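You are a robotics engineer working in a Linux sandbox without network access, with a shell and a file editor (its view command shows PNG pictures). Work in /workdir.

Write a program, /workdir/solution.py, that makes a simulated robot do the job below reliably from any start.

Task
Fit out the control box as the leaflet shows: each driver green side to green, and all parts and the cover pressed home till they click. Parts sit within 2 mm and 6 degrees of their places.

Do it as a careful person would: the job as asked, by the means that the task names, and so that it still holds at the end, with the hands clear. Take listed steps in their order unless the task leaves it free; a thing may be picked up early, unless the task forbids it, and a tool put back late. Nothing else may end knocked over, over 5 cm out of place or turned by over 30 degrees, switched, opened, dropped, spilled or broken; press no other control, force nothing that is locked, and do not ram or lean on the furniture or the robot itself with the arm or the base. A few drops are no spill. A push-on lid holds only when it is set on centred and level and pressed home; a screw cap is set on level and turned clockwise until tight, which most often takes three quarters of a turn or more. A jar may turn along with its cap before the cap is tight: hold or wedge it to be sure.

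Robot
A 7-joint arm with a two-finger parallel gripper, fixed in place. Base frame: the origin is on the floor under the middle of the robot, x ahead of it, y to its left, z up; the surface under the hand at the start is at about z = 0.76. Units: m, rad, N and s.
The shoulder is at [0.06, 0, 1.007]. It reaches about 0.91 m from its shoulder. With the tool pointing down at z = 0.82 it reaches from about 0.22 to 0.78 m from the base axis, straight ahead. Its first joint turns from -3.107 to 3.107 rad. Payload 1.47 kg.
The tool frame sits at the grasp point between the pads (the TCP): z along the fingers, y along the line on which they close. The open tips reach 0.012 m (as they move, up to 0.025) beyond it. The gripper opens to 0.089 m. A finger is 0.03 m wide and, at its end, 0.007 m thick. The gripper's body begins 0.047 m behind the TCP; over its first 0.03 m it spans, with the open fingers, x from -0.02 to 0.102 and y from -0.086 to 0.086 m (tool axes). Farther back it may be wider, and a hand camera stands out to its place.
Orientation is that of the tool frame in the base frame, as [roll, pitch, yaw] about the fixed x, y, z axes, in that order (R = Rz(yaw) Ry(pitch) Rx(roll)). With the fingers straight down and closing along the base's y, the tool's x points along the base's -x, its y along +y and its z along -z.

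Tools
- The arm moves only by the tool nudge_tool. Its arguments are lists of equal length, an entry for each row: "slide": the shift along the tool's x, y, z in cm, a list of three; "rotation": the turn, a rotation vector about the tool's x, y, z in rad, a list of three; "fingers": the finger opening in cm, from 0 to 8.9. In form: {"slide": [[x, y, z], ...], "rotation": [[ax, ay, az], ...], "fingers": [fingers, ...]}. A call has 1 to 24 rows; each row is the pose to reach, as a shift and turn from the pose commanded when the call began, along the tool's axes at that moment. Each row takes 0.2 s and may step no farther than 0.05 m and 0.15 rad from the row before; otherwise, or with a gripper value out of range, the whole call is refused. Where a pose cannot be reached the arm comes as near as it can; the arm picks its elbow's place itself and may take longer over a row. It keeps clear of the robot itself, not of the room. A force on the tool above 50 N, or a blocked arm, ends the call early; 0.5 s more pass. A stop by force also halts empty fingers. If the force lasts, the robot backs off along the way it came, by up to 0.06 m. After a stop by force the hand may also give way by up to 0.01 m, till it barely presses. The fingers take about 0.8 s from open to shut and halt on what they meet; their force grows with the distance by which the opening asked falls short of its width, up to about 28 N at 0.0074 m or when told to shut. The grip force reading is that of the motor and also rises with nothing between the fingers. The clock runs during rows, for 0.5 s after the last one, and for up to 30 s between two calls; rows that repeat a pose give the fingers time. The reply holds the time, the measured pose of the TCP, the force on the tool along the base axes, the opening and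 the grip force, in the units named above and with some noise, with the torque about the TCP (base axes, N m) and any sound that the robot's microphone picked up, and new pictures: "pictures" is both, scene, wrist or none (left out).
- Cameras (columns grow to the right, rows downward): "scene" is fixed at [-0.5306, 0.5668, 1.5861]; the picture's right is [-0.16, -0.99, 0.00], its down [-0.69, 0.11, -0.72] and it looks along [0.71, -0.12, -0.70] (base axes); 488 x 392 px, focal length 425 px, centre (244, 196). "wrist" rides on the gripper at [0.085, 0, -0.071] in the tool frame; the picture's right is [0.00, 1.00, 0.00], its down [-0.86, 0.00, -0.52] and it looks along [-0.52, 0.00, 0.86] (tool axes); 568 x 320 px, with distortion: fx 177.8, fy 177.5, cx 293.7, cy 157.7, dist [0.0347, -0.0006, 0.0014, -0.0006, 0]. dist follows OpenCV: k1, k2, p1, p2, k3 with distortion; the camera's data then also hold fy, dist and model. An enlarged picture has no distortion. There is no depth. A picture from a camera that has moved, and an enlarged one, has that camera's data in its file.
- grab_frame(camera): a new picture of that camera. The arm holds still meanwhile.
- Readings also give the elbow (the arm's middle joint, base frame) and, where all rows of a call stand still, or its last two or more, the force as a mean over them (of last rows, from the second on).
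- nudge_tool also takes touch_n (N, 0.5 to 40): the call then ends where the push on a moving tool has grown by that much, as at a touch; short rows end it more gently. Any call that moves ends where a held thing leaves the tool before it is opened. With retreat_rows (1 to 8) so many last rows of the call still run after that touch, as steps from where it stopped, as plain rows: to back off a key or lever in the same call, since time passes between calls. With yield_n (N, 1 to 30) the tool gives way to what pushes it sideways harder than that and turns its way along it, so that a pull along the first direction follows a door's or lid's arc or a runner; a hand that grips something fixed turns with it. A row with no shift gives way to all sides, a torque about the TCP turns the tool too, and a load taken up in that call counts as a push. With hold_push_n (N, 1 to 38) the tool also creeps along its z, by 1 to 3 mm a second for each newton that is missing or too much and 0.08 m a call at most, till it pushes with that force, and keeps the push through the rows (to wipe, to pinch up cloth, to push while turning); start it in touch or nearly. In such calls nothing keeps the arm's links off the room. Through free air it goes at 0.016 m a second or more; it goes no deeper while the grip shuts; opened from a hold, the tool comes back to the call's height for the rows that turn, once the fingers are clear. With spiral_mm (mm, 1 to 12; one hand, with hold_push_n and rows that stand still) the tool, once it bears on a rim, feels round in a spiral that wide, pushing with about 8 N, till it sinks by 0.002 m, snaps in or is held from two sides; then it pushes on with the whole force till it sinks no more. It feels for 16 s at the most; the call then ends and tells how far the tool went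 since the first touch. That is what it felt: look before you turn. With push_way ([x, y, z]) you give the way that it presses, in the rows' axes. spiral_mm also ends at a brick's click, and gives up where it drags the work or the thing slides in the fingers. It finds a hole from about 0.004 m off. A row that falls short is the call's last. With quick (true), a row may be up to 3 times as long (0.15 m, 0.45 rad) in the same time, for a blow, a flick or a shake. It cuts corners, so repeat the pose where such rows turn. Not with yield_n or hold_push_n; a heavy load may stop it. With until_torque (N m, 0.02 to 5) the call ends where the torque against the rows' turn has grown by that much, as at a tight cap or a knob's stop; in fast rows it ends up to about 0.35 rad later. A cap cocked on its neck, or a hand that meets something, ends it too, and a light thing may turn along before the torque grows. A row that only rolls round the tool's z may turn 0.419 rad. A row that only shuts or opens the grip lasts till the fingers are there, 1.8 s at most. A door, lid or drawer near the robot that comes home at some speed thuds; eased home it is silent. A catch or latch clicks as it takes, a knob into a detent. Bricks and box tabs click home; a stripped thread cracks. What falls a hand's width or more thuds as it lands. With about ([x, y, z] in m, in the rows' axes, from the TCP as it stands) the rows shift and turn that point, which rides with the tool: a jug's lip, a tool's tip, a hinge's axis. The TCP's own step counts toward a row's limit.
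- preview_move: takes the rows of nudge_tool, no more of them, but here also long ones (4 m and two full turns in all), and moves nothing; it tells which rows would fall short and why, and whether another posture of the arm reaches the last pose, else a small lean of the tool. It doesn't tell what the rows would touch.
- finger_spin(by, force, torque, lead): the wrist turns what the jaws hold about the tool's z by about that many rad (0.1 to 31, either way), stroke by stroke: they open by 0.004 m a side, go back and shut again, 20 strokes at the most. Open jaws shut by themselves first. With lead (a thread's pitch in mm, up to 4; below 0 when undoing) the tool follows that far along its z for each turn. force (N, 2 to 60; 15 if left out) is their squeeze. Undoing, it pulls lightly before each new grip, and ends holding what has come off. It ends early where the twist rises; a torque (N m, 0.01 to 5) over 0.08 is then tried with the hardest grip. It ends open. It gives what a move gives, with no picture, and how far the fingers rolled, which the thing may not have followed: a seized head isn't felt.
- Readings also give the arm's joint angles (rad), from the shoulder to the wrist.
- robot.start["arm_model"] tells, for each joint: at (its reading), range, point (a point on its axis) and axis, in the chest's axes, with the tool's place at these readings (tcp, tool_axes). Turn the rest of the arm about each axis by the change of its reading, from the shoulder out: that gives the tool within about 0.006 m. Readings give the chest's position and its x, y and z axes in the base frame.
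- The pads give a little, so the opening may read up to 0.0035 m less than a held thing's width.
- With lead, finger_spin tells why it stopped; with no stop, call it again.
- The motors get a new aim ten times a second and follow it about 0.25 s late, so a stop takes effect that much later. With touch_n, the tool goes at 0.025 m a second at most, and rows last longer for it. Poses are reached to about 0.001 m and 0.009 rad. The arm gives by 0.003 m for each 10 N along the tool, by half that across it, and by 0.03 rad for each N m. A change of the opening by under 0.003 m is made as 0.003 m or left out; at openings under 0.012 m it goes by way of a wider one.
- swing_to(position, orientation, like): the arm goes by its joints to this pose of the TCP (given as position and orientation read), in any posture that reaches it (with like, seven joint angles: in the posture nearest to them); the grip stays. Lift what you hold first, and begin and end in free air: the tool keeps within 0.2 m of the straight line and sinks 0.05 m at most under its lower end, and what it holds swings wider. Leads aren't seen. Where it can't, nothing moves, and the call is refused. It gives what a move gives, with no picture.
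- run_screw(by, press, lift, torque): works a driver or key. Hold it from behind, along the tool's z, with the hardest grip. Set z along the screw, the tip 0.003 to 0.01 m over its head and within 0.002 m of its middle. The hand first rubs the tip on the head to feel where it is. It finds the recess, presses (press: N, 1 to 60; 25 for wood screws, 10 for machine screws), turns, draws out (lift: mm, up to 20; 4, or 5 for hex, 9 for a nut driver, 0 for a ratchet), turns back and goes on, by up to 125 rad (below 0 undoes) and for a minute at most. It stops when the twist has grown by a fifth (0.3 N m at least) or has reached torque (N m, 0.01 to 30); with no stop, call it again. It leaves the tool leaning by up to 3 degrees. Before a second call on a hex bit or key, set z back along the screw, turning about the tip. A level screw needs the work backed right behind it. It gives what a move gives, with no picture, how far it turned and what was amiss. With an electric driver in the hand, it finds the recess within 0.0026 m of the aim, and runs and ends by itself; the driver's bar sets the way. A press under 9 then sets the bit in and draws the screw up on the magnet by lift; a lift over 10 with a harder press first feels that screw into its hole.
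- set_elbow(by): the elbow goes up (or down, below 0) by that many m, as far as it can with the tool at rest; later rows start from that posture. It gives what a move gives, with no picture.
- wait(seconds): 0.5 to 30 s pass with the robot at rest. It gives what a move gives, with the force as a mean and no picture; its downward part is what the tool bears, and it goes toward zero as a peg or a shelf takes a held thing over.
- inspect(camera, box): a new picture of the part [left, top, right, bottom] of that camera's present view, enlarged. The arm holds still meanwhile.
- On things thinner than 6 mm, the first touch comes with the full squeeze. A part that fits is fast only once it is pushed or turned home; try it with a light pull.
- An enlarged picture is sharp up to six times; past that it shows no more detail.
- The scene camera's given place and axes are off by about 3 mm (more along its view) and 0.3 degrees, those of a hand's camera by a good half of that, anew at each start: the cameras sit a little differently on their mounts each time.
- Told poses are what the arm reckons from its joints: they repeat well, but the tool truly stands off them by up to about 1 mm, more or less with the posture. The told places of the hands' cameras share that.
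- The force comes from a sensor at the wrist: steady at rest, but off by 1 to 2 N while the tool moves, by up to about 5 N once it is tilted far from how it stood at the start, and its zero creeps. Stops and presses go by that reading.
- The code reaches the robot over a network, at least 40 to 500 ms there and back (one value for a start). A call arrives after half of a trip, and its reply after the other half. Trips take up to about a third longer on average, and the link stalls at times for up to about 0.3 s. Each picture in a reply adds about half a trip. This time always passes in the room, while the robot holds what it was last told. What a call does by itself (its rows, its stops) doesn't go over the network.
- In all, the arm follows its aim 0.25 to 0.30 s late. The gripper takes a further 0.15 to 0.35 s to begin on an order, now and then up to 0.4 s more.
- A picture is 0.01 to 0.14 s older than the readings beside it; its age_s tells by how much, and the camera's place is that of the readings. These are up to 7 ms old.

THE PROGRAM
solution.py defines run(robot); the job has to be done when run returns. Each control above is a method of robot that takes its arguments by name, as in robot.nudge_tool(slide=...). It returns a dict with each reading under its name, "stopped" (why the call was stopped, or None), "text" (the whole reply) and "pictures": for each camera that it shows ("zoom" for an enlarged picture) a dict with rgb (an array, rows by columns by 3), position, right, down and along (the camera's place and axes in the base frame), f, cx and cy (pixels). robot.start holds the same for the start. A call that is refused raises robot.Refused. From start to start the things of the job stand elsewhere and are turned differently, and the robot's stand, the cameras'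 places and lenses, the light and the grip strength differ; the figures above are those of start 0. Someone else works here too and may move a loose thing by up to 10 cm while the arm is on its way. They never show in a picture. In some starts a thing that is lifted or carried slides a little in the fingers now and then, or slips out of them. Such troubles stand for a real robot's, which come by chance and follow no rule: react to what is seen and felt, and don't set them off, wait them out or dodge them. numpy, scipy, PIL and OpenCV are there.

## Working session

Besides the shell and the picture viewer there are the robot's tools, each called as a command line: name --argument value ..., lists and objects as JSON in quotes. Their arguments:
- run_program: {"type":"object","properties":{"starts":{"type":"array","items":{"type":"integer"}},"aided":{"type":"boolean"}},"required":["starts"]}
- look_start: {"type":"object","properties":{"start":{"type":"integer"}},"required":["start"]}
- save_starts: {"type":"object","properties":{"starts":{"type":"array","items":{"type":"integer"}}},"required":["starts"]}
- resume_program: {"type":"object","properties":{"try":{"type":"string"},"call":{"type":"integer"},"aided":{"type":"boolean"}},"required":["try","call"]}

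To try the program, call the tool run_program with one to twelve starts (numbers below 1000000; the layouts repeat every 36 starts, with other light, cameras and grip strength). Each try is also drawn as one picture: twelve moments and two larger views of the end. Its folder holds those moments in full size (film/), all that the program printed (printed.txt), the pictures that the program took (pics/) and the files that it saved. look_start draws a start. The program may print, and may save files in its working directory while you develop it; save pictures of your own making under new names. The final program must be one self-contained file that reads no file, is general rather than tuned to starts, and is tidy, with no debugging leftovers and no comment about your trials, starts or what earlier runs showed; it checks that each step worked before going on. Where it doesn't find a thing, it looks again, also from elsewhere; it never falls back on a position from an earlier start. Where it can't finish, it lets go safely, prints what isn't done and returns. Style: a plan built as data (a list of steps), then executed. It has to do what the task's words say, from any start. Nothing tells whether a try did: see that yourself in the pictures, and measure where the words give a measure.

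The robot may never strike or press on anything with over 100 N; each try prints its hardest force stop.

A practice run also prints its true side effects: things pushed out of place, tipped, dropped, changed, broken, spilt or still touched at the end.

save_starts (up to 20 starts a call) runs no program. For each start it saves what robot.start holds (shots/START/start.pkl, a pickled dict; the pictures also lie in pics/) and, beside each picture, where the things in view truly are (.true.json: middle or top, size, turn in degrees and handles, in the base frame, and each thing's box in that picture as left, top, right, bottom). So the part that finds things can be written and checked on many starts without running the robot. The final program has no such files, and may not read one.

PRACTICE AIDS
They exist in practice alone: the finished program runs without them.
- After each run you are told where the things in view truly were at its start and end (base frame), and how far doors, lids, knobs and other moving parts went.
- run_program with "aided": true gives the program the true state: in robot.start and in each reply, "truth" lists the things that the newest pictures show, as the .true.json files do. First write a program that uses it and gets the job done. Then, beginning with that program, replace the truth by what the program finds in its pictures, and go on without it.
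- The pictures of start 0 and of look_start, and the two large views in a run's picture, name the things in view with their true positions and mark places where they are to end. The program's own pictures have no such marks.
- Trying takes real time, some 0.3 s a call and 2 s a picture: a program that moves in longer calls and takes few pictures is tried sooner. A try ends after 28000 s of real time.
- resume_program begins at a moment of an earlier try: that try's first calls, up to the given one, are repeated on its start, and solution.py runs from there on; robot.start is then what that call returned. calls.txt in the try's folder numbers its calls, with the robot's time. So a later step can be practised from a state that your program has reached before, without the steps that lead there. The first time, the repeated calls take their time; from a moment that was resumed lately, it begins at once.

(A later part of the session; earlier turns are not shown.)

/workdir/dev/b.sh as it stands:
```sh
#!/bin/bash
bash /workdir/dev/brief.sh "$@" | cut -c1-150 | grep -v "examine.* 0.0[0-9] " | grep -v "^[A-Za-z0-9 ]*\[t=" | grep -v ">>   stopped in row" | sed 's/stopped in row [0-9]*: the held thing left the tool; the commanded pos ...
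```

run_program --starts '[272,276,253,259,263,266]' --aided true

```text
start 272: the program ran to its end; ended at 1459 s after 774 calls; force stops 0; side effects: none; picture: runs/065_start272/film.png
truly, at the start (base frame, m): control box middle [0.704, 0.078, 0.774], turned -87.0 degrees; motor driver middle [0.693, 0.2, 0.77], turned -54.0 degrees; motor driver middle [0.685, 0.257, 0.772], turned -116.0 degrees; extruder driver middle [0.578, 0.329, 0.767], turned 135.0 degrees; ten-amp fuse middle [0.591, 0.154, 0.762], turned 47.0 degrees; twenty-amp fuse middle [0.619, 0.173, 0.762], turned -146.0 degrees; bed relay middle [0.798, 0.214, 0.768], turned 140.0 degrees; fan cover middle [0.669, -0.145, 0.789], turned 153.0 degrees; antistatic holder middle [0.695, 0.294, 0.766], turned -88.0 degrees
truly, at the end (base frame, m): control box middle [0.704, 0.078, 0.774], turned -87.0 degrees; motor driver middle [0.73, 0.064, 0.792], turned -87.0 degrees; motor driver middle [0.727, 0.124, 0.793], turned -88.0 degrees; motor driver middle [0.728, 0.094, 0.792], turned -87.0 degrees; extruder driver middle [0.731, 0.034, 0.792], turned -87.0 degrees; ten-amp fuse middle [0.681, 0.122, 0.79], turned -87.0 degrees; bed relay middle [0.684, 0.061, 0.797], turned 93.0 degrees; fan cover middle [0.704, 0.078, 0.806], turned 93.0 degrees; flux brush middle [0.815, 0.09, 0.769], turned -90.0 degrees; test cradle clamp middle [0.9, 0.057, 0.847], turned to 105.0 degrees (shut 0.0, open 105.0); lithium cell middle [0.848, 0.169, 0.769], turned -85.0 degrees; test cradle middle [0.905, -0.01, 0.776], turned -90.0 degrees; antistatic holder middle [0.695, 0.294, 0.766], turned -88.0 degrees; lithium cell middle [0.911, 0.159, 0.769], turned -85.0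 degrees; red banana plug middle [0.943, -0.03, 0.793], turned -90.0 degrees; black test lead middle [0.962, 0.051, 0.775]
truly, parts that move: test cradle clamp turns from 0 (shut) to 105 (open) degrees: 105 at the start, 105 to 105 on the way, 105 at the end; bench power supply volts dial turns from 0 (shut) to 270 (open) degrees: 0 at the start, 0 to 0 on the way, 0 at the end; soldering station power switch turns from -12 (shut) to 12 (open) degrees: -12 at the start, -12 to -12 on the way, -12 at the end; heat gun trigger slides from 0 (shut) to 8 (open) mm: -0 at the start, -0 to -0 on the way, -0 at the end; soldering station heat dial turns from 0 (shut) to 180 (open) degrees: 0 at the start, 0 to 0 on the way, 0 at the end

start 276: the program ran to its end; ended at 1413 s after 763 calls; force stops 0; side effects: none; picture: runs/065_start276/film.png
truly, at the start (base frame, m): control box middle [0.622, 0.071, 0.774], turned -172.0 degrees; motor driver middle [0.513, -0.065, 0.767], turned 53.0 degrees; motor driver middle [0.567, 0.258, 0.767], turned 82.0 degrees; motor driver middle [0.754, 0.15, 0.767], turned -6.0 degrees; extruder driver middle [0.684, -0.022, 0.767], turned 177.0 degrees; ten-amp fuse middle [0.685, 0.24, 0.767], turned 64.0 degrees; twenty-amp fuse middle [0.514, 0.165, 0.762], turned 149.0 degrees; bed relay middle [0.646, -0.031, 0.768], turned -170.0 degrees; fan cover middle [0.672, -0.19, 0.789], turned -75.0 degrees; tweezers middle [0.77, -0.335, 0.763], turned -2.0 degrees
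truly, at the end (base frame, m): control box middle [0.622, 0.071, 0.774], turned -172.0 degrees; motor driver middle [0.611, 0.044, 0.792], turned -172.0 degrees; motor driver middle [0.641, 0.048, 0.792], turned -172.0 degrees; motor driver middle [0.67, 0.052, 0.792], turned -172.0 degrees; extruder driver middle [0.581, 0.04, 0.792], turned -172.0 degrees; ten-amp fuse middle [0.664, 0.098, 0.79], turned 8.0 degrees; twenty-amp fuse middle [0.636, 0.094, 0.79], turned -172.0 degrees; bed relay middle [0.604, 0.09, 0.797], turned 7.0 degrees; fan cover middle [0.622, 0.071, 0.806], turned 8.0 degrees; flux brush middle [0.765, 0.04, 0.769], turned -90.0 degrees; antistatic holder middle [0.642, 0.24, 0.766], turned -90.0 degrees; lithium cell middle [0.798, 0.119, 0.769], turned -85.0 degrees; test cradle clamp middle [0.85, 0.007, 0.847], turned to 105.0 degrees (shut 0.0, open 105.0); lithium cell middle [0.861, 0.109, 0.769], turned -85.0 degrees; driver board middle [0.805, 0.24, 0.764], turned -82.0 degrees; test cradle middle [0.855, -0.06, 0.776], turned -90.0 degrees
truly, parts that move: test cradle clamp turns from 0 (shut) to 105 (open) degrees: 105 at the start, 105 to 105 on the way, 105 at the end; soldering station power switch turns from -12 (shut) to 12 (open) degrees: -12 at the start, -12 to -12 on the way, -12 at the end; soldering station heat dial turns from 0 (shut) to 180 (open) degrees: 0 at the start, 0 to 0 on the way, 0 at the end; heat gun trigger slides from 0 (shut) to 8 (open) mm: -0 at the start, -0 to -0 on the way, -0 at the end

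start 253: the program ran to its end; ended at 1463 s after 720 calls; force stops 0; side effects: none; picture: runs/065_start253/film.png
truly, at the start (base frame, m): control box middle [0.605, 0.101, 0.774], turned -93.0 degrees; motor driver middle [0.691, 0.312, 0.767], turned -78.0 degrees; motor driver middle [0.495, 0.101, 0.767], turned 134.0 degrees; motor driver middle [0.505, 0.243, 0.767], turned 16.0 degrees; extruder driver middle [0.719, 0.209, 0.767], turned -1.0 degrees; ten-amp fuse middle [0.474, 0.002, 0.762], turned 174.0 degrees; twenty-amp fuse middle [0.496, 0.046, 0.762], turned 161.0 degrees; bed relay middle [0.716, 0.266, 0.768], turned 14.0 degrees; fan cover middle [0.577, -0.121, 0.789], turned 59.0 degrees
truly, at the end (base frame, m): control box middle [0.605, 0.101, 0.774], turned -93.0 degrees; motor driver middle [0.631, 0.115, 0.792], turned -93.0 degrees; motor driver middle [0.63, 0.085, 0.792], turned -93.0 degrees; motor driver middle [0.633, 0.145, 0.792], turned -93.0 degrees; extruder driver middle [0.628, 0.055, 0.792], turned -93.0 degrees; ten-amp fuse middle [0.587, 0.147, 0.79], turned -93.0 degrees; bed relay middle [0.584, 0.086, 0.797], turned 87.0 degrees; fan cover middle [0.605, 0.101, 0.806], turned 87.0 degrees; flux brush middle [0.715, 0.09, 0.769], turned -90.0 degrees; test cradle clamp middle [0.8, 0.057, 0.847], turned to 105.0 degrees (shut 0.0, open 105.0); lithium cell middle [0.748, 0.169, 0.769], turned -85.0 degrees; antistatic holder middle [0.592, 0.29, 0.766], turned -90.0 degrees; lithium cell middle [0.811, 0.159, 0.769], turned -85.0 degrees; test cradle middle [0.805, -0.01, 0.776], turned -90.0 degrees; black banana plug middle [0.843, 0.01, 0.793], turned -90.0 degrees; driver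 board middle [0.755, 0.29, 0.764], turned -82.0 degrees
truly, parts that move: test cradle clamp turns from 0 (shut) to 105 (open) degrees: 105 at the start, 105 to 105 on the way, 105 at the end; soldering station power switch turns from -12 (shut) to 12 (open) degrees: -12 at the start, -12 to -12 on the way, -12 at the end; soldering station heat dial turns from 0 (shut) to 180 (open) degrees: 0 at the start, 0 to 0 on the way, 0 at the end; heat gun trigger slides from 0 (shut) to 8 (open) mm: -0 at the start, -0 to -0 on the way, -0 at the end; reflow hot plate power switch turns from -12 (shut) to 12 (open) degrees: -12 at the start, -12 to -12 on the way, -12 at the end

start 259: the program ran to its end; ended at 1648 s after 855 calls; force stops 0; side effects: none; picture: runs/065_start259/film.png
truly, at the start (base frame, m): control box middle [0.539, -0.038, 0.774], turned 168.0 degrees; motor driver middle [0.652, 0.064, 0.767], turned -112.0 degrees; motor driver middle [0.501, 0.312, 0.767], turned -156.0 degrees; motor driver middle [0.672, 0.287, 0.767], turned 127.0 degrees; extruder driver middle [0.476, 0.244, 0.767], turned -149.0 degrees; twenty-amp fuse middle [0.482, 0.146, 0.762], turned 121.0 degrees; bed relay middle [0.588, 0.063, 0.768], turned 60.0 degrees; fan cover middle [0.535, -0.276, 0.789], turned 84.0 degrees
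truly, at the end (base frame, m): control box middle [0.539, -0.037, 0.774], turned 168.0 degrees; motor driver middle [0.578, -0.072, 0.792], turned 168.0 degrees; motor driver middle [0.519, -0.059, 0.792], turned 168.0 degrees; motor driver middle [0.549, -0.065, 0.792], turned 168.0 degrees; extruder driver middle [0.49, -0.052, 0.792], turned 168.0 degrees; ten-amp fuse middle [0.588, -0.027, 0.791], turned -12.0 degrees; twenty-amp fuse middle [0.56, -0.021, 0.79], turned 167.0 degrees; bed relay middle [0.528, -0.014, 0.797], turned -13.0 degrees; fan cover middle [0.539, -0.037, 0.806], turned 168.0 degrees; flux brush middle [0.715, 0.04, 0.769], turned -90.0 degrees; test cradle clamp middle [0.8, 0.007, 0.847], turned to 105.0 degrees (shut 0.0, open 105.0); lithium cell middle [0.748, 0.119, 0.769], turned -85.0 degrees; sensor board middle [0.735, -0.21, 0.764], turned -85.0 degrees; test cradle middle [0.805, -0.06, 0.776], turned -90.0 degrees; antistatic holder middle [0.592, 0.24, 0.766], turned -90.0 degrees; lithium cell middle [0.811, 0.109, 0.769], turned -85.0 degrees
truly, parts that move: test cradle clamp turns from 0 (shut) to 105 (open) degrees: 105 at the start, 105 to 105 on the way, 105 at the end; bench power supply volts dial turns from 0 (shut) to 270 (open) degrees: 0 at the start, 0 to 0 on the way, 0 at the end; soldering station power switch turns from -12 (shut) to 12 (open) degrees: -12 at the start, -12 to -12 on the way, -12 at the end; heat gun trigger slides from 0 (shut) to 8 (open) mm: -0 at the start, -0 to -0 on the way, -0 at the end; soldering station heat dial turns from 0 (shut) to 180 (open) degrees: 0 at the start, 0 to 0 on the way, 0 at the end

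start 263: the program ran to its end; ended at 1747 s after 822 calls; force stops 0; side effects: none; picture: runs/065_start263/film.png
truly, at the start (base frame, m): control box middle [0.586, 0.058, 0.774], turned -3.0 degrees; motor driver middle [0.683, 0.345, 0.767], turned 77.0 degrees; motor driver middle [0.475, 0.361, 0.767], turned -108.0 degrees; motor driver middle [0.712, -0.065, 0.767], turned 89.0 degrees; extruder driver middle [0.488, 0.058, 0.767], turned -16.0 degrees; ten-amp fuse middle [0.697, 0.216, 0.762], turned -74.0 degrees; twenty-amp fuse middle [0.534, 0.265, 0.767], turned 27.0 degrees; bed relay middle [0.544, 0.377, 0.768], turned 121.0 degrees; fan cover middle [0.58, -0.102, 0.789], turned -76.0 degrees; antistatic holder middle [0.554, 0.234, 0.766], turned -83.0 degrees; control box leaflet middle [0.595, 0.633, 0.893], turned -88.0 degrees
truly, at the end (base frame, m): control box middle [0.586, 0.058, 0.774], turned -3.0 degrees; motor driver middle [0.602, 0.082, 0.792], turned -3.0 degrees; motor driver middle [0.572, 0.084, 0.792], turned -3.0 degrees; motor driver middle [0.542, 0.085, 0.792], turned -3.0 degrees; extruder driver middle [0.632, 0.081, 0.792], turned -3.0 degrees; ten-amp fuse middle [0.54, 0.039, 0.79], turned -4.0 degrees; twenty-amp fuse middle [0.568, 0.038, 0.79], turned -3.0 degrees; bed relay middle [0.601, 0.037, 0.797], turned -3.0 degrees; fan cover middle [0.586, 0.058, 0.806], turned -3.0 degrees; flux brush middle [0.715, 0.09, 0.769], turned -90.0 degrees; test cradle clamp middle [0.8, 0.057, 0.847], turned to 105.0 degrees (shut 0.0, open 105.0); antistatic holder middle [0.555, 0.234, 0.766], turned -83.0 degrees; lithium cell middle [0.748, 0.169, 0.769], turned -85.0 degrees;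 test cradle middle [0.805, -0.01, 0.776], turned -90.0 degrees; lithium cell middle [0.811, 0.159, 0.769], turned -85.0 degrees; black banana plug middle [0.843, 0.01, 0.793], turned -90.0 degrees
truly, parts that move: test cradle clamp turns from 0 (shut) to 105 (open) degrees: 105 at the start, 105 to 105 on the way, 105 at the end; soldering station power switch turns from -12 (shut) to 12 (open) degrees: -12 at the start, -12 to -12 on the way, -12 at the end

start 266: the program ran to its end; ended at 3265 s after 1698 calls; force stops 2, the hardest at 50 N; side effects: none; picture: runs/065_start266/film.png
truly, at the start (base frame, m): control box middle [0.67, 0.004, 0.774], turned -90.0 degrees; motor driver middle [0.526, 0.038, 0.767], turned 149.0 degrees; motor driver middle [0.736, 0.173, 0.767], turned 131.0 degrees; motor driver middle [0.534, 0.13, 0.767], turned -138.0 degrees; extruder driver middle [0.619, -0.126, 0.767], turned -105.0 degrees; ten-amp fuse middle [0.576, -0.017, 0.762], turned 31.0 degrees; twenty-amp fuse middle [0.551, 0.247, 0.762], turned -136.0 degrees; bed relay middle [0.535, 0.201, 0.768], turned -171.0 degrees; fan cover middle [0.625, -0.244, 0.789], turned -106.0 degrees; control box leaflet middle [0.652, 0.534, 0.893], turned -89.0 degrees; antistatic holder middle [0.642, 0.19, 0.766], turned -90.0 degrees
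truly, at the end (base frame, m): control box middle [0.67, 0.004, 0.774], turned -90.0 degrees; motor driver middle [0.695, 0.02, 0.792], turned -90.0 degrees; motor driver middle [0.695, -0.01, 0.792], turned -90.0 degrees; motor driver middle [0.695, 0.05, 0.792], turned -90.0 degrees; extruder driver middle [0.696, -0.04, 0.792], turned -90.0 degrees; ten-amp fuse middle [0.649, 0.049, 0.79], turned -90.0 degrees; bed relay middle [0.649, -0.012, 0.797], turned 90.0 degrees; fan cover middle [0.67, 0.004, 0.806], turned -90.0 degrees; flux brush middle [0.765, -0.01, 0.769], turned -90.0 degrees; test cradle clamp middle [0.85, -0.043, 0.847], turned to 105.0 degrees (shut 0.0, open 105.0); lithium cell middle [0.798, 0.069, 0.769], turned -85.0 degrees; antistatic holder middle [0.652, 0.188, 0.766], turned -88.0 degrees; lithium cell middle [0.861, 0.059, 0.769], turned -85.0 degrees; test cradle middle [0.855, -0.11, 0.776], turned -90.0 degrees; driver board middle [0.805, 0.19, 0.764], turned -82.0 degrees; black test lead middle [0.912, -0.049, 0.775]
truly, parts that move: test cradle clamp turns from 0 (shut) to 105 (open) degrees: 105 at the start, 105 to 105 on the way, 105 at the end; reflow hot plate power switch turns from -12 (shut) to 12 (open) degrees: -12 at the start, -12 to -12 on the way, -12 at the end; soldering station power switch turns from -12 (shut) to 12 (open) degrees: -12 at the start, -12 to -12 on the way, -12 at the end; soldering station heat dial turns from 0 (shut) to 180 (open) degrees: 0 at the start, 0 to 0 on the way, 0 at the end; bench power supply volts dial turns from 0 (shut) to 270 (open) degrees: 0 at the start, 0 to 0 on the way, 0 at the end; bench power supply power switch turns from -12 (shut) to 12 (open) degrees: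 -12 at the start, -12 to -12 on the way, -12 at the end; reflow hot plate start button slides from 0 (shut) to 3 (open) mm: -0 at the start, -0 to -0 on the way, -0 at the end
```

```bash
cd /workdir && bash dev/b.sh 065 | head -200
```

```text
#### 065_start253
    overhang [575. 672. 891.] None
    overhang [798.  67. 859.] ([0.8, 0.057, 0.847], None)
    stage [ 530. -420.  760.] head 0.30 edge [444.   0. 760.] cover [ 577. -121.  760.] box [605. 101. 760.] mount [-0.8 -0.3 -6. ]
    SHOVE [470.   2. 761.] -> [496.   8. 760.] z [-0.  0. -1.]
    SHOVE [490.  10. 761.] -> [524.   9. 760.] z [ 0.  0. -1.]
    SHOVE [493.  47. 762.] -> [524.  94. 763.] z [ 0.  0. -1.]
    early touch 8.5 [0.8 1.1 0. ]
    >> END cpu 130 rss 361 [(-1, -1), (-1, -1), (-1, -1)] [t=1463 call 720]
#### 065_start259
    overhang [578. 603. 891.] None
    overhang [802.  19. 859.] ([0.8, 0.007, 0.847], None)
    stage [ 526. -440.  760.] head 0.30 edge [440.   0. 760.] cover [ 535. -276.  760.] box [539. -38. 760.] mount [ 2.5 -0.1  0.4]
    STOP DROP [] tip [590. 280. 799.] F [ 0.   0.1 -0.2] w 0.0
    STOP DROP [] tip [ 565. -331.  850.] F [-0.2  0.  -0.3] w 0.0
    SHOVE [482. 247. 768.] -> [525. 217. 767.] z [ 0.  0. -1.]
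    STOP DROP [] tip [ 564. -411.  791.] F [ 0.3  0.3 -0.9] w 0.0
    held 0.17 d [ 0.1 -0.7  0.1] [-0.3 -0.   0.1] tilt 0.7/2 err [ 1. -0. -0.] pic 36
    held 0.14 d [-0.  0. -0.] [-0.3  0.   0.2] tilt 0.2/1 err [ 0. -0.  0.] pic 37
    SHOVE [481. 149. 762.] -> [484. 145. 761.] z [ 0. -0. -1.]
    held 0.06 d [-0.2  0.1 -0.7] [ 0. -0. -0.] tilt 0.1/1 err [13. -4. -1.] pic 55
    held 0.08 d [-0.1 -0.2 -0. ] [-0.1  0.   0.1] tilt 0.2/1 err [12. -4. -1.] pic 56
    held 0.10 d [0.1 0.2 0. ] [ 0.1 -0.1 -0.1] tilt 0.0/1 err [13. -4. -1.] pic 57
    held 0.08 d [-0.2  0.3 -0.6] [ 0.1  0.  -0.1] tilt 0.3/1 err [15. -5.  0.] pic 58
    >>   the pins missed the socket [t=1486 call 760]
    early touch 15.7 [ 0.2 -0.1  0. ]
    put_aside
    held 0.13 d [-0.   0.1 -0. ] [ 0.1  0.  -0.1] tilt 0.3/0 err [ 2. -0.  2.] pic 61
    held 0.18 d [-0.   0.  -0.1] [-0.1  0.   0.1] tilt 0.4/1 err [ 1. -1.  2.] pic 62
    >> END cpu 162 rss 373 [(-1, -1), (-1, -1), (-1, -1)] [t=1648 call 855]
#### 065_start263
    overhang [577. 634. 891.] None
    overhang [800.  65. 859.] ([0.8, 0.057, 0.847], None)
    stage [ 530. -420.  760.] head 0.30 edge [444.   0. 760.] cover [ 581. -104.  760.] box [586.  58. 760.] mount [-1.5  2.  -2.5]
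    MOVED fan cover [ 619. -142.  789.] -> [ 619. -151.  789.] call 46
    SHOVE [477. 366. 768.] -> [528. 346. 767.] z [ 0.07  0.28 -0.96]
    early touch 11.7 [-2.7 -1.7 -1.2]
    >>   the fingers came down on something [t=373 call 167]
    early touch 8.1 [-2.9 -0.4 -0.4]
    >>   the fingers came down on something [t=412 call 184]
    early touch 8.6 [-1.8 -1.3 -0.6]
    >>   the fingers came down on something [t=450 call 201]
    early touch 14.0 [-2.  -1.5 -0.3]
    >>   the fingers came down on something [t=488 call 218]
    overhang [575. 640. 891.] None
    overhang [800.  67. 859.] ([0.8, 0.057, 0.847], None)
    stage [ 526. -360.  760.] head 0.45 edge [440.   0. 760.] cover [ 618. -151.  760.] box [586.  58. 760.] mount [-1.5  1.9 -2.3]
    early touch 7.4 [-1.8 -1.2  0.2]
    SHOVE [483.  59. 768.] -> [501.  10. 767.] z [ 0. -0. -1.]
    SHOVE [538. 266. 767.] -> [547. 272. 767.] z [-0.26 -0.14 -0.96]
    held 0.12 d [-0.  -0.1 -0.1] [-0.1  0.   0. ] tilt 0.3/0 err [-1.  0. -1.] pic 51
    held 0.14 d [-0.1 -0.2 -0.1] [-0.1  0.2 -0.3]  pic 55
    held 0.14 d [ 0.1  0.2 -0.1] [-0.3 -0.1 -0.2]  pic 56
    early touch 7.5 [-2.  -0.4  0.2]
    >> END cpu 153 rss 364 [(-1, -1), (-1, -1), (-1, -1)] [t=1747 call 822]
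#### 065_start266
    overhang [633. 539. 891.] None
    overhang [853. -32. 859.] None
    stage [ 578. -440.  760.] head 0.30 edge [492.   0. 760.] cover [ 626. -244.  760.] box [670.   5. 760.] mount [-0.9  1.7 -1.2]
    STOP DROP [] tip [ 668. -203.  847.] F [0.  0.2 0.1] w 0.0
    MOVED fan cover [ 625. -244.  789.] -> [ 566. -240.  789.] call 51
    STOP DROP [] tip [ 664. -131.  813.] F [0.2 0.1 0.2] w 0.0
    examine [ 603. -156.  768.] 0.17 [ 602. -157.  766.] tilt 0 head 50 err 0.6,0 pic 5
    examine [ 603. -156.  768.] 0.16 [ 602. -157.  765.] tilt 0 head 50 err 0.6,0 pic 6
    early touch 7.1 [0.3 0.5 1.5]
    SHOVE [538. 134. 769.] -> [575.  57. 767.] z [-0.  0. -1.]
    examine [ 602. -158.  768.] 0.26 [ 602. -157.  765.] tilt 0 head 50 err 0.4,0 pic 17
    examine [ 602. -158.  768.] 0.15 [ 602. -156.  765.] tilt 0 head 50 err 0.6,0 pic 18
    examine [ 605. -153.  768.] 0.12 [ 602. -156.  765.] tilt 1 head 50 err 0.7,1 pic 20
    SHOVE [531.  35. 768.] -> [555.  38. 767.] z [ 0.  0. -1.]
    STOP stopped in row 2: the force on the tool passed its limit at 50 N (the  ['heard: snap'] tip [695.  20. 787.] F [ 0.7 -0.2  0.9] w 20.299999999
    examine [ 602. -158.  768.] 0.26 [ 602. -156.  765.] tilt 0 head 50 err 0.6,0 pic 30
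    examine [ 602. -158.  768.] 0.15 [ 602. -157.  766.] tilt 0 head 50 err 0.7,0 pic 31
    examine [ 602. -158.  768.] 0.11 [ 602. -156.  766.] tilt 0 head 50 err 0.6,0 pic 34
    examine [544. 202. 768.] 0.15 [536. 195. 771.] tilt 106 head 9 err 213.1,106 pic 35
    examine [ 604. -152.  768.] 0.16 [ 603. -157.  766.] tilt 0 head 50 err 0.7,0 pic 37
    examine [ 604. -152.  768.] 0.20 [ 602. -157.  765.] tilt 0 head 49 err 0.5,0 pic 38
    examine [ 604. -152.  768.] 0.16 [ 602. -157.  765.] tilt 3 head 49 err 0.4,3 pic 39
    >>   the Z driver is nowhere to be seen [t=1091 call 562]
    ...
    STOP DROP [] tip [ 637. -344.  798.] F [ 0.2 -0.1 -1. ] w 0.0
    STOP DROP [] tip [ 671. -185.  815.] F [-0.1 -0.2 -1.2] w 0.0
    STOP stopped in row 3: the force on the tool passed its limit at 50 N (the  ['heard: snap'] tip [695. -40. 787.] F [ 0.09 -0.79 20.96] w 20.299999
    SHOVE [525. 200. 767.] -> [582. 174. 766.] z [ 0. -0. -1.]
    MOVED antistatic holder [642. 190. 766.] -> [652. 188. 766.] call 1586
    held 0.44 d [-1.1 -0.1 -2.3] [-0.1  0.  -0. ] tilt 0.2/0 err [ 1. -1. -1.] pic 114
    held 0.27 d [-0.4  0.5 -6.3] [0.  0.1 0.1]  pic 119
    early touch 7.5 [-0.3 -0.9 -1.4]
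    >> END cpu 458 rss 413 [(-1, -1), (-1, -1), (-1, -1)] [t=3265 call 1698]
#### 065_start272
    overhang [718. 455. 891.] None
    overhang [902.  71. 859.] None
    stage [ 630. -400.  760.] head 0.45 edge [544.   0. 760.] cover [ 671. -142.  760.] box [704.  78. 760.] mount [ 1.9  0.6 -3.5]
    examine [684. 256. 773.] 0.32 [688. 263. 773.] tilt 102 head -116 err 0.6,0 pic 0
    grasp 55.5 tip [687. 260. 775.] z [ 0.25  0.51 -0.83] cam 1.1 open 30/20 cov 0.34 strain 0.1 risk 0.0 49.4 49.4
    shove 96.8 tip [691. 293. 776.] z [ 0.08  0.29 -0.96] cam -1.8 open 9 [-23. -85.   0.] risk 1.8 61.1 61.1
    SHOVE [582. 325. 768.] -> [584. 323. 766.] z [ 0. -0. -1.]
    SHOVE [594. 157. 762.] -> [630. 116. 762.] z [-0. -0. -1.]
    SHOVE [790. 221. 767.] -> [783. 162. 767.] z [ 0.18  0.65 -0.74]
    early touch 7.5 [-0.5 -0.4  0.1]
    held 0.46 d [ 0.6 -0.3 -3.6] [0.  0.  0.1] tilt 0.2/0 err [-0. -1. -0.] pic 46
    STOP DROP [] tip [684.  68. 834.] F [-0.1  0.1  0. ] w 0.0
    held 0.55 d [ 1.4 -0.3 -1.7] [ 0.  -0.4 -0.1] tilt 0.6/0 err [-1. -1. -1.] pic 48
    held 0.19 d [ 0.1  0.  -0.2] [-0.1 -0.1  0. ]  pic 53
    >> END cpu 143 rss 378 [(-1, -1), (-1, -1), (-1, -1)] [t=1458 call 774]
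#### 065_start276
    overhang [624. 600. 891.] None
    overhang [851.  19. 859.] None
    stage [ 578. -440.  760.] head 0.30 edge [492.   0. 760.] cover [ 671. -188.  760.] box [621.  71. 760.] mount [ 1.2  0.8 -1.9]
    SHOVE [509. -69. 768.] -> [566. -50. 767.] z [ 0. -0. -1.]
    SHOVE [686. 243. 767.] -> [714. 240. 767.] z [-0. -0. -1.]
    SHOVE [703. 247. 761.] -> [717. 191. 762.] z [ 0.37  0.11 -0.92]
    held 0.17 d [ 0.  -0.3 -0.2] [-0.1 -0.1  0.1] tilt 0.5/1 err [-1.  1. -0.] pic 33
    SHOVE [510. 167. 762.] -> [566. 151. 762.] z [-0.  0. -1.]
    >>   the fingers don't hold it as they should [t=1173 call 625]
    held 0.15 d [ 0.3  0.2 -0.2] [ 0.1 -0.2 -0.1]  pic 53
    held 0.15 d [-0.1  0.  -0.3] [-0.  -0.1 -0.1]  pic 54
    early touch 7.4 [-0.2 -0.6  0.1]
    >> END cpu 143 rss 360 [(-1, -1), (-1, -1), (-1, -1)] [t=1413 call 763]
```

```bash
cd /workdir && cut -c1-170 runs/065_start266/log.txt | grep -n "" | grep -v "examine.* 0.0[0-9] " | grep -v "   held\|   box\|rim d\|weight" | head -230
```

```text
1:>> look the bench over [t=0 call 0]
2:  overhang [633. 539. 891.] None
3:  overhang [853. -32. 859.] None
4:   survey
5:stage [ 578. -440.  760.] head 0.30 edge [492.   0. 760.] cover [ 626. -244.  760.] box [670.   5. 760.] mount [-0.9  1.7 -1.2]
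6:>> bring the box within reach [t=42 call 30]
7:>> fit the X driver [t=42 call 30]
8:== ck 23833_30
9:  examine [736. 176. 768.] 0.48 [740. 170. 768.] tilt 102 head 132 err 0.8,0 pic 0
10:   grasp 2.2 tip [743. 165. 763.] z [ 0.1  -0.11 -0.99] cam -0.8 open 30/20 cov 0.83 strain 0.1 risk 0.0 0.1 0.0
11:   gripped w 20.3 held [-5.  -0.  19.6]
13:     STOP stopped in row 17: the held thing left the tool; the commanded pose is [] tip [ 668. -203.  847.] F [0.  0.2 0.1] w 0.0
14:>>   stopped in row 17: the held thing left the tool [t=81 call 45]
15:== ck 23833_49
16:     MOVED fan cover [ 625. -244.  789.] -> [ 566. -240.  789.] call 51
18:  examine [ 652. -115.  768.] 0.57 [ 646. -111.  768.] tilt 102 head -22 err 0.4,0 pic 1
19:   grasp 1.0 tip [ 652. -114.  761.] z [ 0.  0. -1.] cam -0.4 open 30/20 cov 0.90 strain 0.0 risk 0.0 0.0 0.0
20:   gripped w 20.3 held [-6.7 -0.  17.2]
22:  examine [ 573. -442.  767.] 0.69 [ 578. -440.  768.] tilt 102 head -163 err 0.5,0 pic 2
23:   gripped w 20.3 held [-6.5 -0.  26.6]
24:  examine [ 588. -440.  771.] 0.52 [ 589. -439.  765.] tilt 0 head 62 err 0.4,0 pic 3
25:   grasp -2.8 tip [ 589. -439.  766.] z [ 0.  0. -1.] cam 1.1 open 30/20 cov 0.90 strain 0.3 risk 0.0 0.0 0.0
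26:   gripped w 20.3 held [ 0.   0.  24.6]
28:     STOP stopped in row 17: the held thing left the tool; the commanded pose is [] tip [ 664. -131.  813.] F [0.2 0.1 0.2] w 0.0
29:>>   stopped in row 17: the held thing left the tool [t=226 call 110]
30:== ck 23833_114
32:  examine [ 603. -156.  768.] 0.17 [ 602. -157.  766.] tilt 0 head 50 err 0.6,0 pic 5
33:  examine [ 603. -156.  768.] 0.16 [ 602. -157.  765.] tilt 0 head 50 err 0.6,0 pic 6
36:   survey
37:  examine [530. 128. 768.] 0.52 [538. 134. 769.] tilt 102 head -138 err 0.9,0 pic 9
38:   grasp 0.4 tip [536. 133. 761.] z [ 0.  0. -1.] cam 0.7 open 30/20 cov 0.94 strain 0.0 risk 0.0 0.0 0.0
39:   shove 3.4 tip [524. 156. 761.] z [ 0.  0. -1.] cam 0.5 open 9 [ 44. -76.   0.] risk 0.0 0.0 0.0
40:     early touch 7.1 [0.3 0.5 1.5]
41:   SHOVE [538. 134. 769.] -> [575.  57. 767.] z [-0.  0. -1.]
42:  examine [575.  57. 767.] 0.53 [569.  53. 769.] tilt 102 head -175 err 1.4,0 pic 10
43:   grasp 0.1 tip [567.  53. 761.] z [ 0.  0. -1.] cam 0.1 open 30/20 cov 0.99 strain 0.0 risk 0.0 0.0 0.0
44:   gripped w 20.3 held [ 1.8 -0.  16.9]
46:  examine [ 572. -442.  767.] 0.67 [ 577. -440.  768.] tilt 102 head -163 err 0.3,0 pic 11
47:   gripped w 20.3 held [-6.5  0.  26.5]
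48:  examine [ 588. -441.  771.] 0.52 [ 588. -439.  766.] tilt 0 head 63 err 0.8,0 pic 12
49:   grasp -2.2 tip [ 588. -439.  766.] z [-0.  0. -1.] cam 1.1 open 30/20 cov 0.90 strain 0.3 risk 0.6 0.0 0.0
50:   gripped w 20.3 held [-0.3 -0.  24.5]
58:   press (True, np.float64(5.5)) z0 793.2 -0.0@4 0.5@6 0.9@9 1.9@10 2.8@12 5.5@11 side 3
59:   press (False, np.float64(0.4)) z0 803.1 0.1@3 0.1@7 0.1@9 0.2@13 0.3@14 0.3@19 0.4@20 0.4@23 0.4@26 0.4@29 0.5@32 0.5@34 side 2
60:   sits True share 0.88 sup 0.29 [ 0.  0. -1.] pic 16
61:>> fit the Y driver [t=535 call 266]
62:== ck 23833_266
63:  examine [ 602. -158.  768.] 0.26 [ 602. -157.  765.] tilt 0 head 50 err 0.4,0 pic 17
64:  examine [ 602. -158.  768.] 0.15 [ 602. -156.  765.] tilt 0 head 50 err 0.6,0 pic 18
66:  examine [ 605. -153.  768.] 0.12 [ 602. -156.  765.] tilt 1 head 50 err 0.7,1 pic 20
68:   survey
69:  examine [524.  46. 768.] 0.50 [531.  35. 768.] tilt 102 head 150 err 0.4,0 pic 22
70:   grasp 0.6 tip [528.  36. 761.] z [ 0.  0. -1.] cam -0.5 open 30/20 cov 0.91 strain 0.0 risk 0.0 0.0 0.0
71:   shove 5.7 tip [496.  36. 761.] z [ 0.  0. -1.] cam -0.0 open 9 [32.  0.  0.] risk 0.0 0.0 0.0
72:   SHOVE [531.  35. 768.] -> [555.  38. 767.] z [ 0.  0. -1.]
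73:  examine [555.  38. 767.] 0.50 [559.  32. 768.] tilt 102 head 138 err 0.6,0 pic 23
74:   grasp 0.7 tip [557.  34. 761.] z [ 0.  0. -1.] cam -0.7 open 30/20 cov 0.89 strain 0.1 risk 0.0 0.0 0.0
75:   gripped w 20.3 held [ 2.5 -0.  17.7]
77:  examine [ 573. -442.  767.] 0.64 [ 578. -440.  768.] tilt 102 head -163 err 0.2,0 pic 24
78:   gripped w 20.3 held [-6.4  0.  25.9]
79:  examine [ 588. -441.  771.] 0.50 [ 589. -440.  765.] tilt 0 head 62 err 0.7,0 pic 25
80:   grasp -0.8 tip [ 589. -440.  766.] z [ 0. -0. -1.] cam 1.1 open 30/20 cov 0.90 strain 0.3 risk 0.0 0.0 0.0
81:   gripped w 20.3 held [-0.1  0.  24.7]
89:     STOP stopped in row 2: the force on the tool passed its limit at 50 N (the  ['heard: snap'] tip [695.  20. 787.] F [ 0.7 -0.2  0.9] w 20.299999999999997
90:   press (True, np.float64(5.5)) z0 793.1 0.4@4 0.7@6 1.1@9 1.5@11 1.7@14 1.9@15 2.8@19 3.3@20 3.8@23 5.9@1 side 2
91:   press (False, np.float64(1.0)) z0 803.5 0.0@3 -0.2@6 -0.1@8 -0.0@12 0.8@14 0.8@18 0.9@21 0.9@23 0.9@25 1.0@29 1.0@31 1.0@35 side 3
92:   sits True share 0.87 sup 0.33 [ 0.  1. -1.] pic 29
93:>> fit the Z driver [t=838 call 421]
94:== ck 23833_421
95:  examine [ 602. -158.  768.] 0.26 [ 602. -156.  765.] tilt 0 head 50 err 0.6,0 pic 30
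96:  examine [ 602. -158.  768.] 0.15 [ 602. -157.  766.] tilt 0 head 50 err 0.7,0 pic 31
99:   survey
100:  examine [ 602. -158.  768.] 0.11 [ 602. -156.  766.] tilt 0 head 50 err 0.6,0 pic 34
101:  examine [544. 202. 768.] 0.15 [536. 195. 771.] tilt 106 head 9 err 213.1,106 pic 35
103:   survey
104:  examine [ 604. -152.  768.] 0.16 [ 603. -157.  766.] tilt 0 head 50 err 0.7,0 pic 37
105:  examine [ 604. -152.  768.] 0.20 [ 602. -157.  765.] tilt 0 head 49 err 0.5,0 pic 38
106:  examine [ 604. -152.  768.] 0.16 [ 602. -157.  765.] tilt 3 head 49 err 0.4,3 pic 39
112:>>   the Z driver is nowhere to be seen [t=1091 call 562]
113:== ck 23833_564
117:   survey
118:  examine [ 602. -158.  768.] 0.16 [ 602. -157.  765.] tilt 0 head 49 err 0.5,0 pic 48
119:  examine [ 602. -158.  768.] 0.20 [ 602. -157.  766.] tilt 0 head 49 err 0.5,0 pic 49
120:  examine [ 602. -158.  768.] 0.15 [ 602. -157.  765.] tilt 0 head 49 err 0.4,0 pic 50
122:   survey
123:  examine [ 826. -294.  768.] 0.10 [ 843. -294.  772.] tilt 84 head 179 err 272.6,84 pic 52
124:  examine [ 604. -152.  768.] 0.17 [ 602. -157.  765.] tilt 0 head 50 err 0.4,0 pic 53
128:     UNTANGLE [ 2.09 -0.39 -2.1   2.02 -0.42  0.96  0.3 ] -> [-0.07  0.1  -0.02  1.4  -0.    1.64 -0.  ]
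131:>>   the Z driver is nowhere to be seen [t=1370 call 703]
132:== ck 23833_705
134:  examine [ 603. -155.  768.] 0.17 [ 602. -157.  766.] tilt 0 head 49 err 0.4,0 pic 57
135:  examine [ 603. -155.  768.] 0.17 [ 602. -157.  766.] tilt 0 head 49 err 0.5,0 pic 58
138:   survey
139:  examine [ 602. -158.  768.] 0.15 [ 602. -156.  765.] tilt 0 head 49 err 0.6,0 pic 61
140:  examine [ 602. -158.  768.] 0.19 [ 602. -157.  765.] tilt 2 head 49 err 0.5,2 pic 62
143:   survey
145:  examine [ 826. -294.  768.] 0.11 [ 840. -291.  768.] tilt 102 head -101 err 275.6,102 pic 65
146:  examine [ 782. -282.  768.] 0.15 [ 841. -295.  774.] tilt 104 head 177 err 271.0,104 pic 66
147:  examine [ 604. -152.  768.] 0.19 [ 602. -157.  765.] tilt 0 head 49 err 0.5,0 pic 67
151:>>   the Z driver is nowhere to be seen [t=1664 call 853]
152:== ck 23833_855
156:   survey
159:   survey
162:  examine [ 604. -152.  768.] 0.16 [ 602. -157.  765.] tilt 0 head 49 err 0.5,0 pic 74
164:  examine [ 856. -300.  768.] 0.12 [ 844. -293.  774.] tilt 127 head -143 err 275.4,127 pic 76
165:  examine [ 782. -282.  768.] 0.10 [ 842. -292.  769.] tilt 100 head -103 err 276.7,100 pic 77
167:>>   the Z driver is nowhere to be seen [t=1900 call 973]
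168:  overhang [632. 541. 891.] None
169:  overhang [852. -33. 859.] None
170:   survey
171:stage [ 578. -440.  760.] head 0.30 edge [492.   0. 760.] cover [ 567. -240.  760.] box [670.   5. 760.] mount [-0.9  1.6 -1. ]
172:== ck 23833_1000
175:  examine [541. 197. 768.] 0.10 [533. 195. 771.] tilt 95 head 6 err 214.8,95 pic 78
176:   survey
179:   survey
180:  examine [ 604. -152.  768.] 0.30 [ 601. -157.  765.] tilt 5 head 52 err 0.5,5 pic 79
181:   grasp 12.6 tip [ 602. -157.  766.] z [-0.05 -0.06 -1.  ] cam -2.2 open 30/20 cov 0.89 strain 0.3 risk 13.9 0.0 0.0
182:     early touch 37.1 [0.  0.1 2.3]
183:>>   the fingers came down on something [t=2062 call 1074]
184:  overhang [633. 540. 891.] None
185:  overhang [853. -34. 859.] None
186:     UNTANGLE [ 2.78  0.32 -2.85  1.91  0.13  1.08 -0.1 ] -> [ 0.02  0.1  -0.02  1.4   0.    1.64  0.  ]
187:   survey
188:stage [ 578. -440.  760.] head 0.30 edge [492.   0. 760.] cover [ 566. -241.  760.] box [670.   5. 760.] mount [-0.8  1.6 -1.2]
189:== ck 23833_1110
190:  examine [ 602. -157.  771.] 0.33 [ 602. -157.  764.] tilt 1 head 49 err 0.8,1 pic 80
191:   grasp 17.5 tip [ 602. -157.  766.] z [ 0.  0. -1.] cam 0.9 open 30/20 cov 0.90 strain 0.1 risk 16.3 0.0 0.0
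192:     travel to [ 602. -157.  800.] z [ 0.  0. -1.] cam 0.9 risk 0.0 stopped at [ 603. -158.  824.] z [-0. -0. -1.] cam 0.9 risk 0.0 q [-0.33  0.45  0.05  1.8  -0.03  0.9 
193:>>   something is in the way [t=2136 call 1120]
194:  overhang [632. 541. 891.] None
195:  overhang [852. -33. 859.] None
196:   survey
197:stage [ 578. -440.  760.] head 0.30 edge [492.   0. 760.] cover [ 567. -240.  760.] box [670.   5. 760.] mount [-0.8  1.8 -0.8]
198:== ck 23833_1147
199:  examine [ 602. -157.  770.] 0.32 [ 602. -157.  764.] tilt 0 head 49 err 1.5,0 pic 81
200:   grasp 31.9 tip [ 602. -157.  766.] z [-0.05 -0.06 -1.  ] cam -2.3 open 30/20 cov 0.89 strain 0.3 risk 29.2 0.0 0.0
201:   grasp 6.1 tip [ 604. -153.  762.] z [ 0.  0. -1.] cam 1.2 open 34/24 cov 1.00 strain 0.2 risk 4.0 0.1 0.0
202:   gripped w 24.0 held [-4.6 -0.  20.5]
204:  examine [ 579. -440.  771.] 0.46 [ 579. -440.  765.] tilt 0 head 18 err 0.2,0 pic 82
205:   grasp -0.8 tip [ 579. -440.  766.] z [ 0. -0. -1.] cam -2.8 open 30/20 cov 0.90 strain 0.4 risk 0.0 0.0 0.0
206:   gripped w 20.3 held [ 0.1  0.  24.6]
208:     STOP stopped in row 6: the held thing left the tool; the commanded pose is  [] tip [ 623. -411.  790.] F [-0.1 -0.4 -1.3] w 0.0
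209:>>   stopped in row 6: the held thing left the tool [t=2252 call 1181]
210:== ck 23833_1185
211:  examine [ 623. -411.  771.] 0.54 [ 599. -447.  768.] tilt 102 head -165 err 1.0,0 pic 83
212:   grasp 1.6 tip [ 589. -449.  761.] z [ 0.  0. -1.] cam 0.3 open 30/20 cov 0.84 strain 0.5 risk 0.0 0.0 0.0
213:   gripped w 20.3 held [10.6 -0.  18.5]
215:  examine [ 573. -442.  767.] 0.66 [ 579. -440.  768.] tilt 102 head -163 err 0.6,0 pic 84
216:   gripped w 20.3 held [-6.4  0.  25.9]
217:  examine [ 588. -441.  771.] 0.50 [ 588. -440.  765.] tilt 0 head 63 err 0.5,0 pic 85
218:   grasp -0.8 tip [ 588. -440.  766.] z [-0.  0. -1.] cam -2.0 open 30/20 cov 0.90 strain 0.1 risk 0.0 0.0 0.0
219:   gripped w 20.3 held [-0.5 -0.  24.5]
227:   press (True, np.float64(4.3)) z0 791.9 0.1@3 0.5@5 1.5@6 1.6@9 2.8@10 4.4@11 side 1
228:   press (False, np.float64(1.2)) z0 804.1 0.1@1 0.2@6 0.2@7 1.2@11 1.4@13 1.5@16 1.2@18 1.2@22 1.2@24 1.3@28 1.3@29 1.3@32 1.3@36 side 3
229:   sits True share 0.84 sup 0.26 [-0.  0. -1.] pic 89
230:>> fit the extruder driver [t=2446 call 1279]
231:== ck 23833_1279
232:  examine [ 620. -126.  768.] 0.54 [ 621. -120.  768.] tilt 102 head -105 err 0.9,0 pic 90
233:   grasp 0.9 tip [ 620. -122.  761.] z [ 0.  0. -1.] cam 1.3 open 30/20 cov 0.85 strain 0.2 risk 0.0 0.0 0.0
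234:   gripped w 20.3 held [ 2.2 -0.  18.4]
236:  examine [ 573. -442.  767.] 0.73 [ 578. -441.  768.] tilt 102 head -163 err 0.3,0 pic 91
237:   gripped w 20.3 held [-6.6 -0.  26.5]
238:  examine [ 588. -440.  771.] 0.54 [ 588. -439.  766.] tilt 0 head 64 err 0.7,0 pic 92
239:   grasp -2.8 tip [ 588. -439.  766.] z [-0. -0. -1.] cam -2.0 open 30/20 cov 0.90 strain 0.1 risk 0.0 0.0 0.0
240:   gripped w 20.3 held [ 0.3  0.  24.8]
242:     STOP stopped in row 11: the held thing left the tool; the commanded pose is [] tip [ 637. -344.  798.] F [ 0.2 -0.1 -1. ] w 0.0
243:>>   stopped in row 11: the held thing left the tool [t=2577 call 1332]
244:== ck 23833_1336
245:  examine [ 637. -345.  771.] 0.41 [ 630. -392.  765.] tilt 0 head 76 err 0.8,0 pic 93
246:   grasp -2.8 tip [ 630. -392.  766.] z [ 0.  0. -1.] cam -1.8 open 30/20 cov 0.90 strain 0.3 risk 0.0 0.0 0.0
247:   gripped w 20.3 held [-0.7 -0.  24.9]
249:     STOP stopped in row 20: the held thing left the tool; the commanded pose is [] tip [ 671. -185.  815.] F [-0.1 -0.2 -1.2] w 0.0
250:>>   stopped in row 20: the held thing left the tool [t=2618 call 1350]
251:== ck 23833_1354
252:  examine [ 671. -185.  771.] 0.44 [ 671. -179.  765.] tilt 0 head -161 err 0.2,0 pic 94
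253:   grasp -2.8 tip [ 671. -179.  766.] z [ 0.  0. -1.] cam 0.3 open 30/20 cov 0.90 strain 0.0 risk 0.0 0.0 0.0
254:   gripped w 20.3 held [-0.2 -0.  25.2]
262:     STOP stopped in row 3: the force on the tool passed its limit at 50 N (the  ['heard: snap'] tip [695. -40. 787.] F [ 0.09 -0.79 20.96] w 20.299999999999997
263:   press (True, np.float64(5.0)) z0 792.8 0.4@3 0.8@5 1.1@7 1.3@10 1.3@12 1.5@16 2.6@17 3.1@20 5.4@21 side 2
264:   press (False, np.float64(1.5)) z0 804.3 0.1@2 0.4@5 0.4@7 0.9@10 1.0@13 1.2@17 1.3@18 1.4@21 1.4@24 1.4@25 1.5@29 1.5@32 1.6@35 side 4
265:   sits True share 0.91 sup 0.37 [-0.  0. -1.] pic 98
266:>> fit the 10 A fuse [t=2718 call 1412]
267:== ck 23833_1412
268:  examine [576. -18. 768.] 0.58 [579. -15. 762.] tilt 86 head -149 err 0.3,-1 pic 99
269:   grasp 1.9 tip [573. -18. 761.] z [ 0.  0. -1.] cam 0.5 open 29/19 cov 0.68 strain 0.0 risk 0.0 0.0 0.0
270:   gripped w 19.2 held [ 6.   0.  23.5]
272:  examine [ 575. -442.  762.] 0.79 [ 578. -441.  762.] tilt 86 head -162 err 0.2,-1 pic 100
273:   gripped w 19.2 held [-12.4   0.   30.5]
280:   press (True, np.float64(5.2)) z0 796.8 0.4@3 0.8@5 1.3@7 1.5@10 3.1@11 5.6@11 side 2
281:   press (False, np.float64(0.7)) z0 799.0 0.1@2 0.2@6 0.3@9 0.4@13 0.4@15 0.5@18 0.5@21 0.7@24 0.7@27 0.7@30 0.8@34 0.8@36 side 3
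282:   sits True share 0.89 sup 0.28 [ 0. -1.  0.] pic 104
283:>> fit the 20 A fuse [t=2860 call 1489]
284:== ck 23833_1489
285:  examine [554. 248. 768.] 0.70 [548. 245. 762.] tilt 86 head 43 err 1.0,-1 pic 105
286:   grasp 3.7 tip [552. 250. 761.] z [ 0.  0. -1.] cam 0.4 open 32/22 cov 0.68 strain 0.0 risk 0.0 0.0 0.0
287:   gripped w 22.1 held [-5.8  2.1 23.5]
289:  examine [ 575. -441.  762.] 0.89 [ 578. -440.  762.] tilt 86 head -163 err 0.3,-1 pic 106
290:   gripped w 19.2 held [-12.5  -0.   30.3]
297:   press (True, np.float64(6.0)) z0 796.6 0.6@3 1.0@5 1.2@8 1.6@10 2.4@13 2.7@16 6.6@13 side 2
298:   press (False, np.float64(0.4)) z0 798.7 0.0@2 0.1@6 0.2@9 0.3@12 0.3@15 0.4@19 0.4@21 0.5@23 0.5@28 0.5@30 0.4@34 0.4@36 side 3
299:   sits True share 0.89 sup 0.31 [ 0. -1. -0.] pic 110
300:>> fit the bed relay [t=3013 call 1569]
301:== ck 23833_1569
302:  examine [536. 202. 768.] 0.47 [525. 200. 767.] tilt 92 head 9 err 2.0,2 pic 111
303:   grasp 1.1 tip [537. 202. 761.] z [ 0.  0. -1.] cam 0.2 open 32/22 cov 0.82 strain 0.0 risk 0.0 0.0 0.0
304:   shove 6.9 tip [503. 212. 761.] z [ 0.  0. -1.] cam 1.0 open 9 [ 50. -29.   0.] risk 0.0 0.0 0.0
305:   SHOVE [525. 200. 767.] -> [582. 174. 766.] z [ 0. -0. -1.]
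306:     MOVED antistatic holder [642. 190. 766.] -> [652. 188. 766.] call 1586
307:  examine [582. 174. 766.] 0.38 [574. 180. 767.] tilt 90 head 24 err 0.9,0 pic 112
308:   grasp 3.6 tip [582. 183. 766.] z [ 0.  0. -1.] cam 0.4 open 32/22 cov 0.47 strain 0.0 risk 0.0 0.0 0.0
309:   gripped w 22.4 held [-8.  -0.  23.8]
311:  examine [ 568. -443.  768.] 0.60 [ 577. -440.  767.] tilt 90 head -163 err 0.8,-0 pic 113
312:   gripped w 22.4 held [-6.1 -0.  33. ]
319:   press (True, np.float64(6.7)) z0 801.4 0.3@3 1.0@5 1.3@8 1.5@11 1.8@14 1.9@18 2.1@19 2.1@23 3.0@25 7.0@23 side 3
320:   press (False, np.float64(0.2)) z0 811.7 0.1@2 0.1@6 0.1@9 0.1@12 0.2@15 0.2@18 0.2@20 0.2@24 0.2@27 0.2@31 0.2@33 0.3@37 side 3
321:   sits True share 0.95 sup 0.60 [-0. -0.  1.] pic 117
322:>> put on the cover [t=3203 call 1663]
323:== ck 23833_1663
324:  located [ 566. -239.  760.] tilt 0 head 74 ([0.566, -0.24, 0.789], -106.0) sup 0.46 pic 118
325:   gripped w 40.0 held [ 0.3 -0.1 68.1]
326:     carried up to 130 cpu 0.4
330:     early touch 7.5 [-0.3 -0.9 -1.4]
331:   press (True, np.float64(1.7)) z0 826.6 0.1@2 0.2@5 0.3@8 0.3@11 0.3@15 0.4@17 0.4@20 0.4@22 0.5@26 1.6@27 1.6@29 1.6@33 1.8@35 side 4
332:>> take the hand away [t=3263 call 1697]
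333:== ck 23833_1697
334:>> END cpu 458 rss 413 [(-1, -1), (-1, -1), (-1, -1)] [t=3265 call 1698]
```

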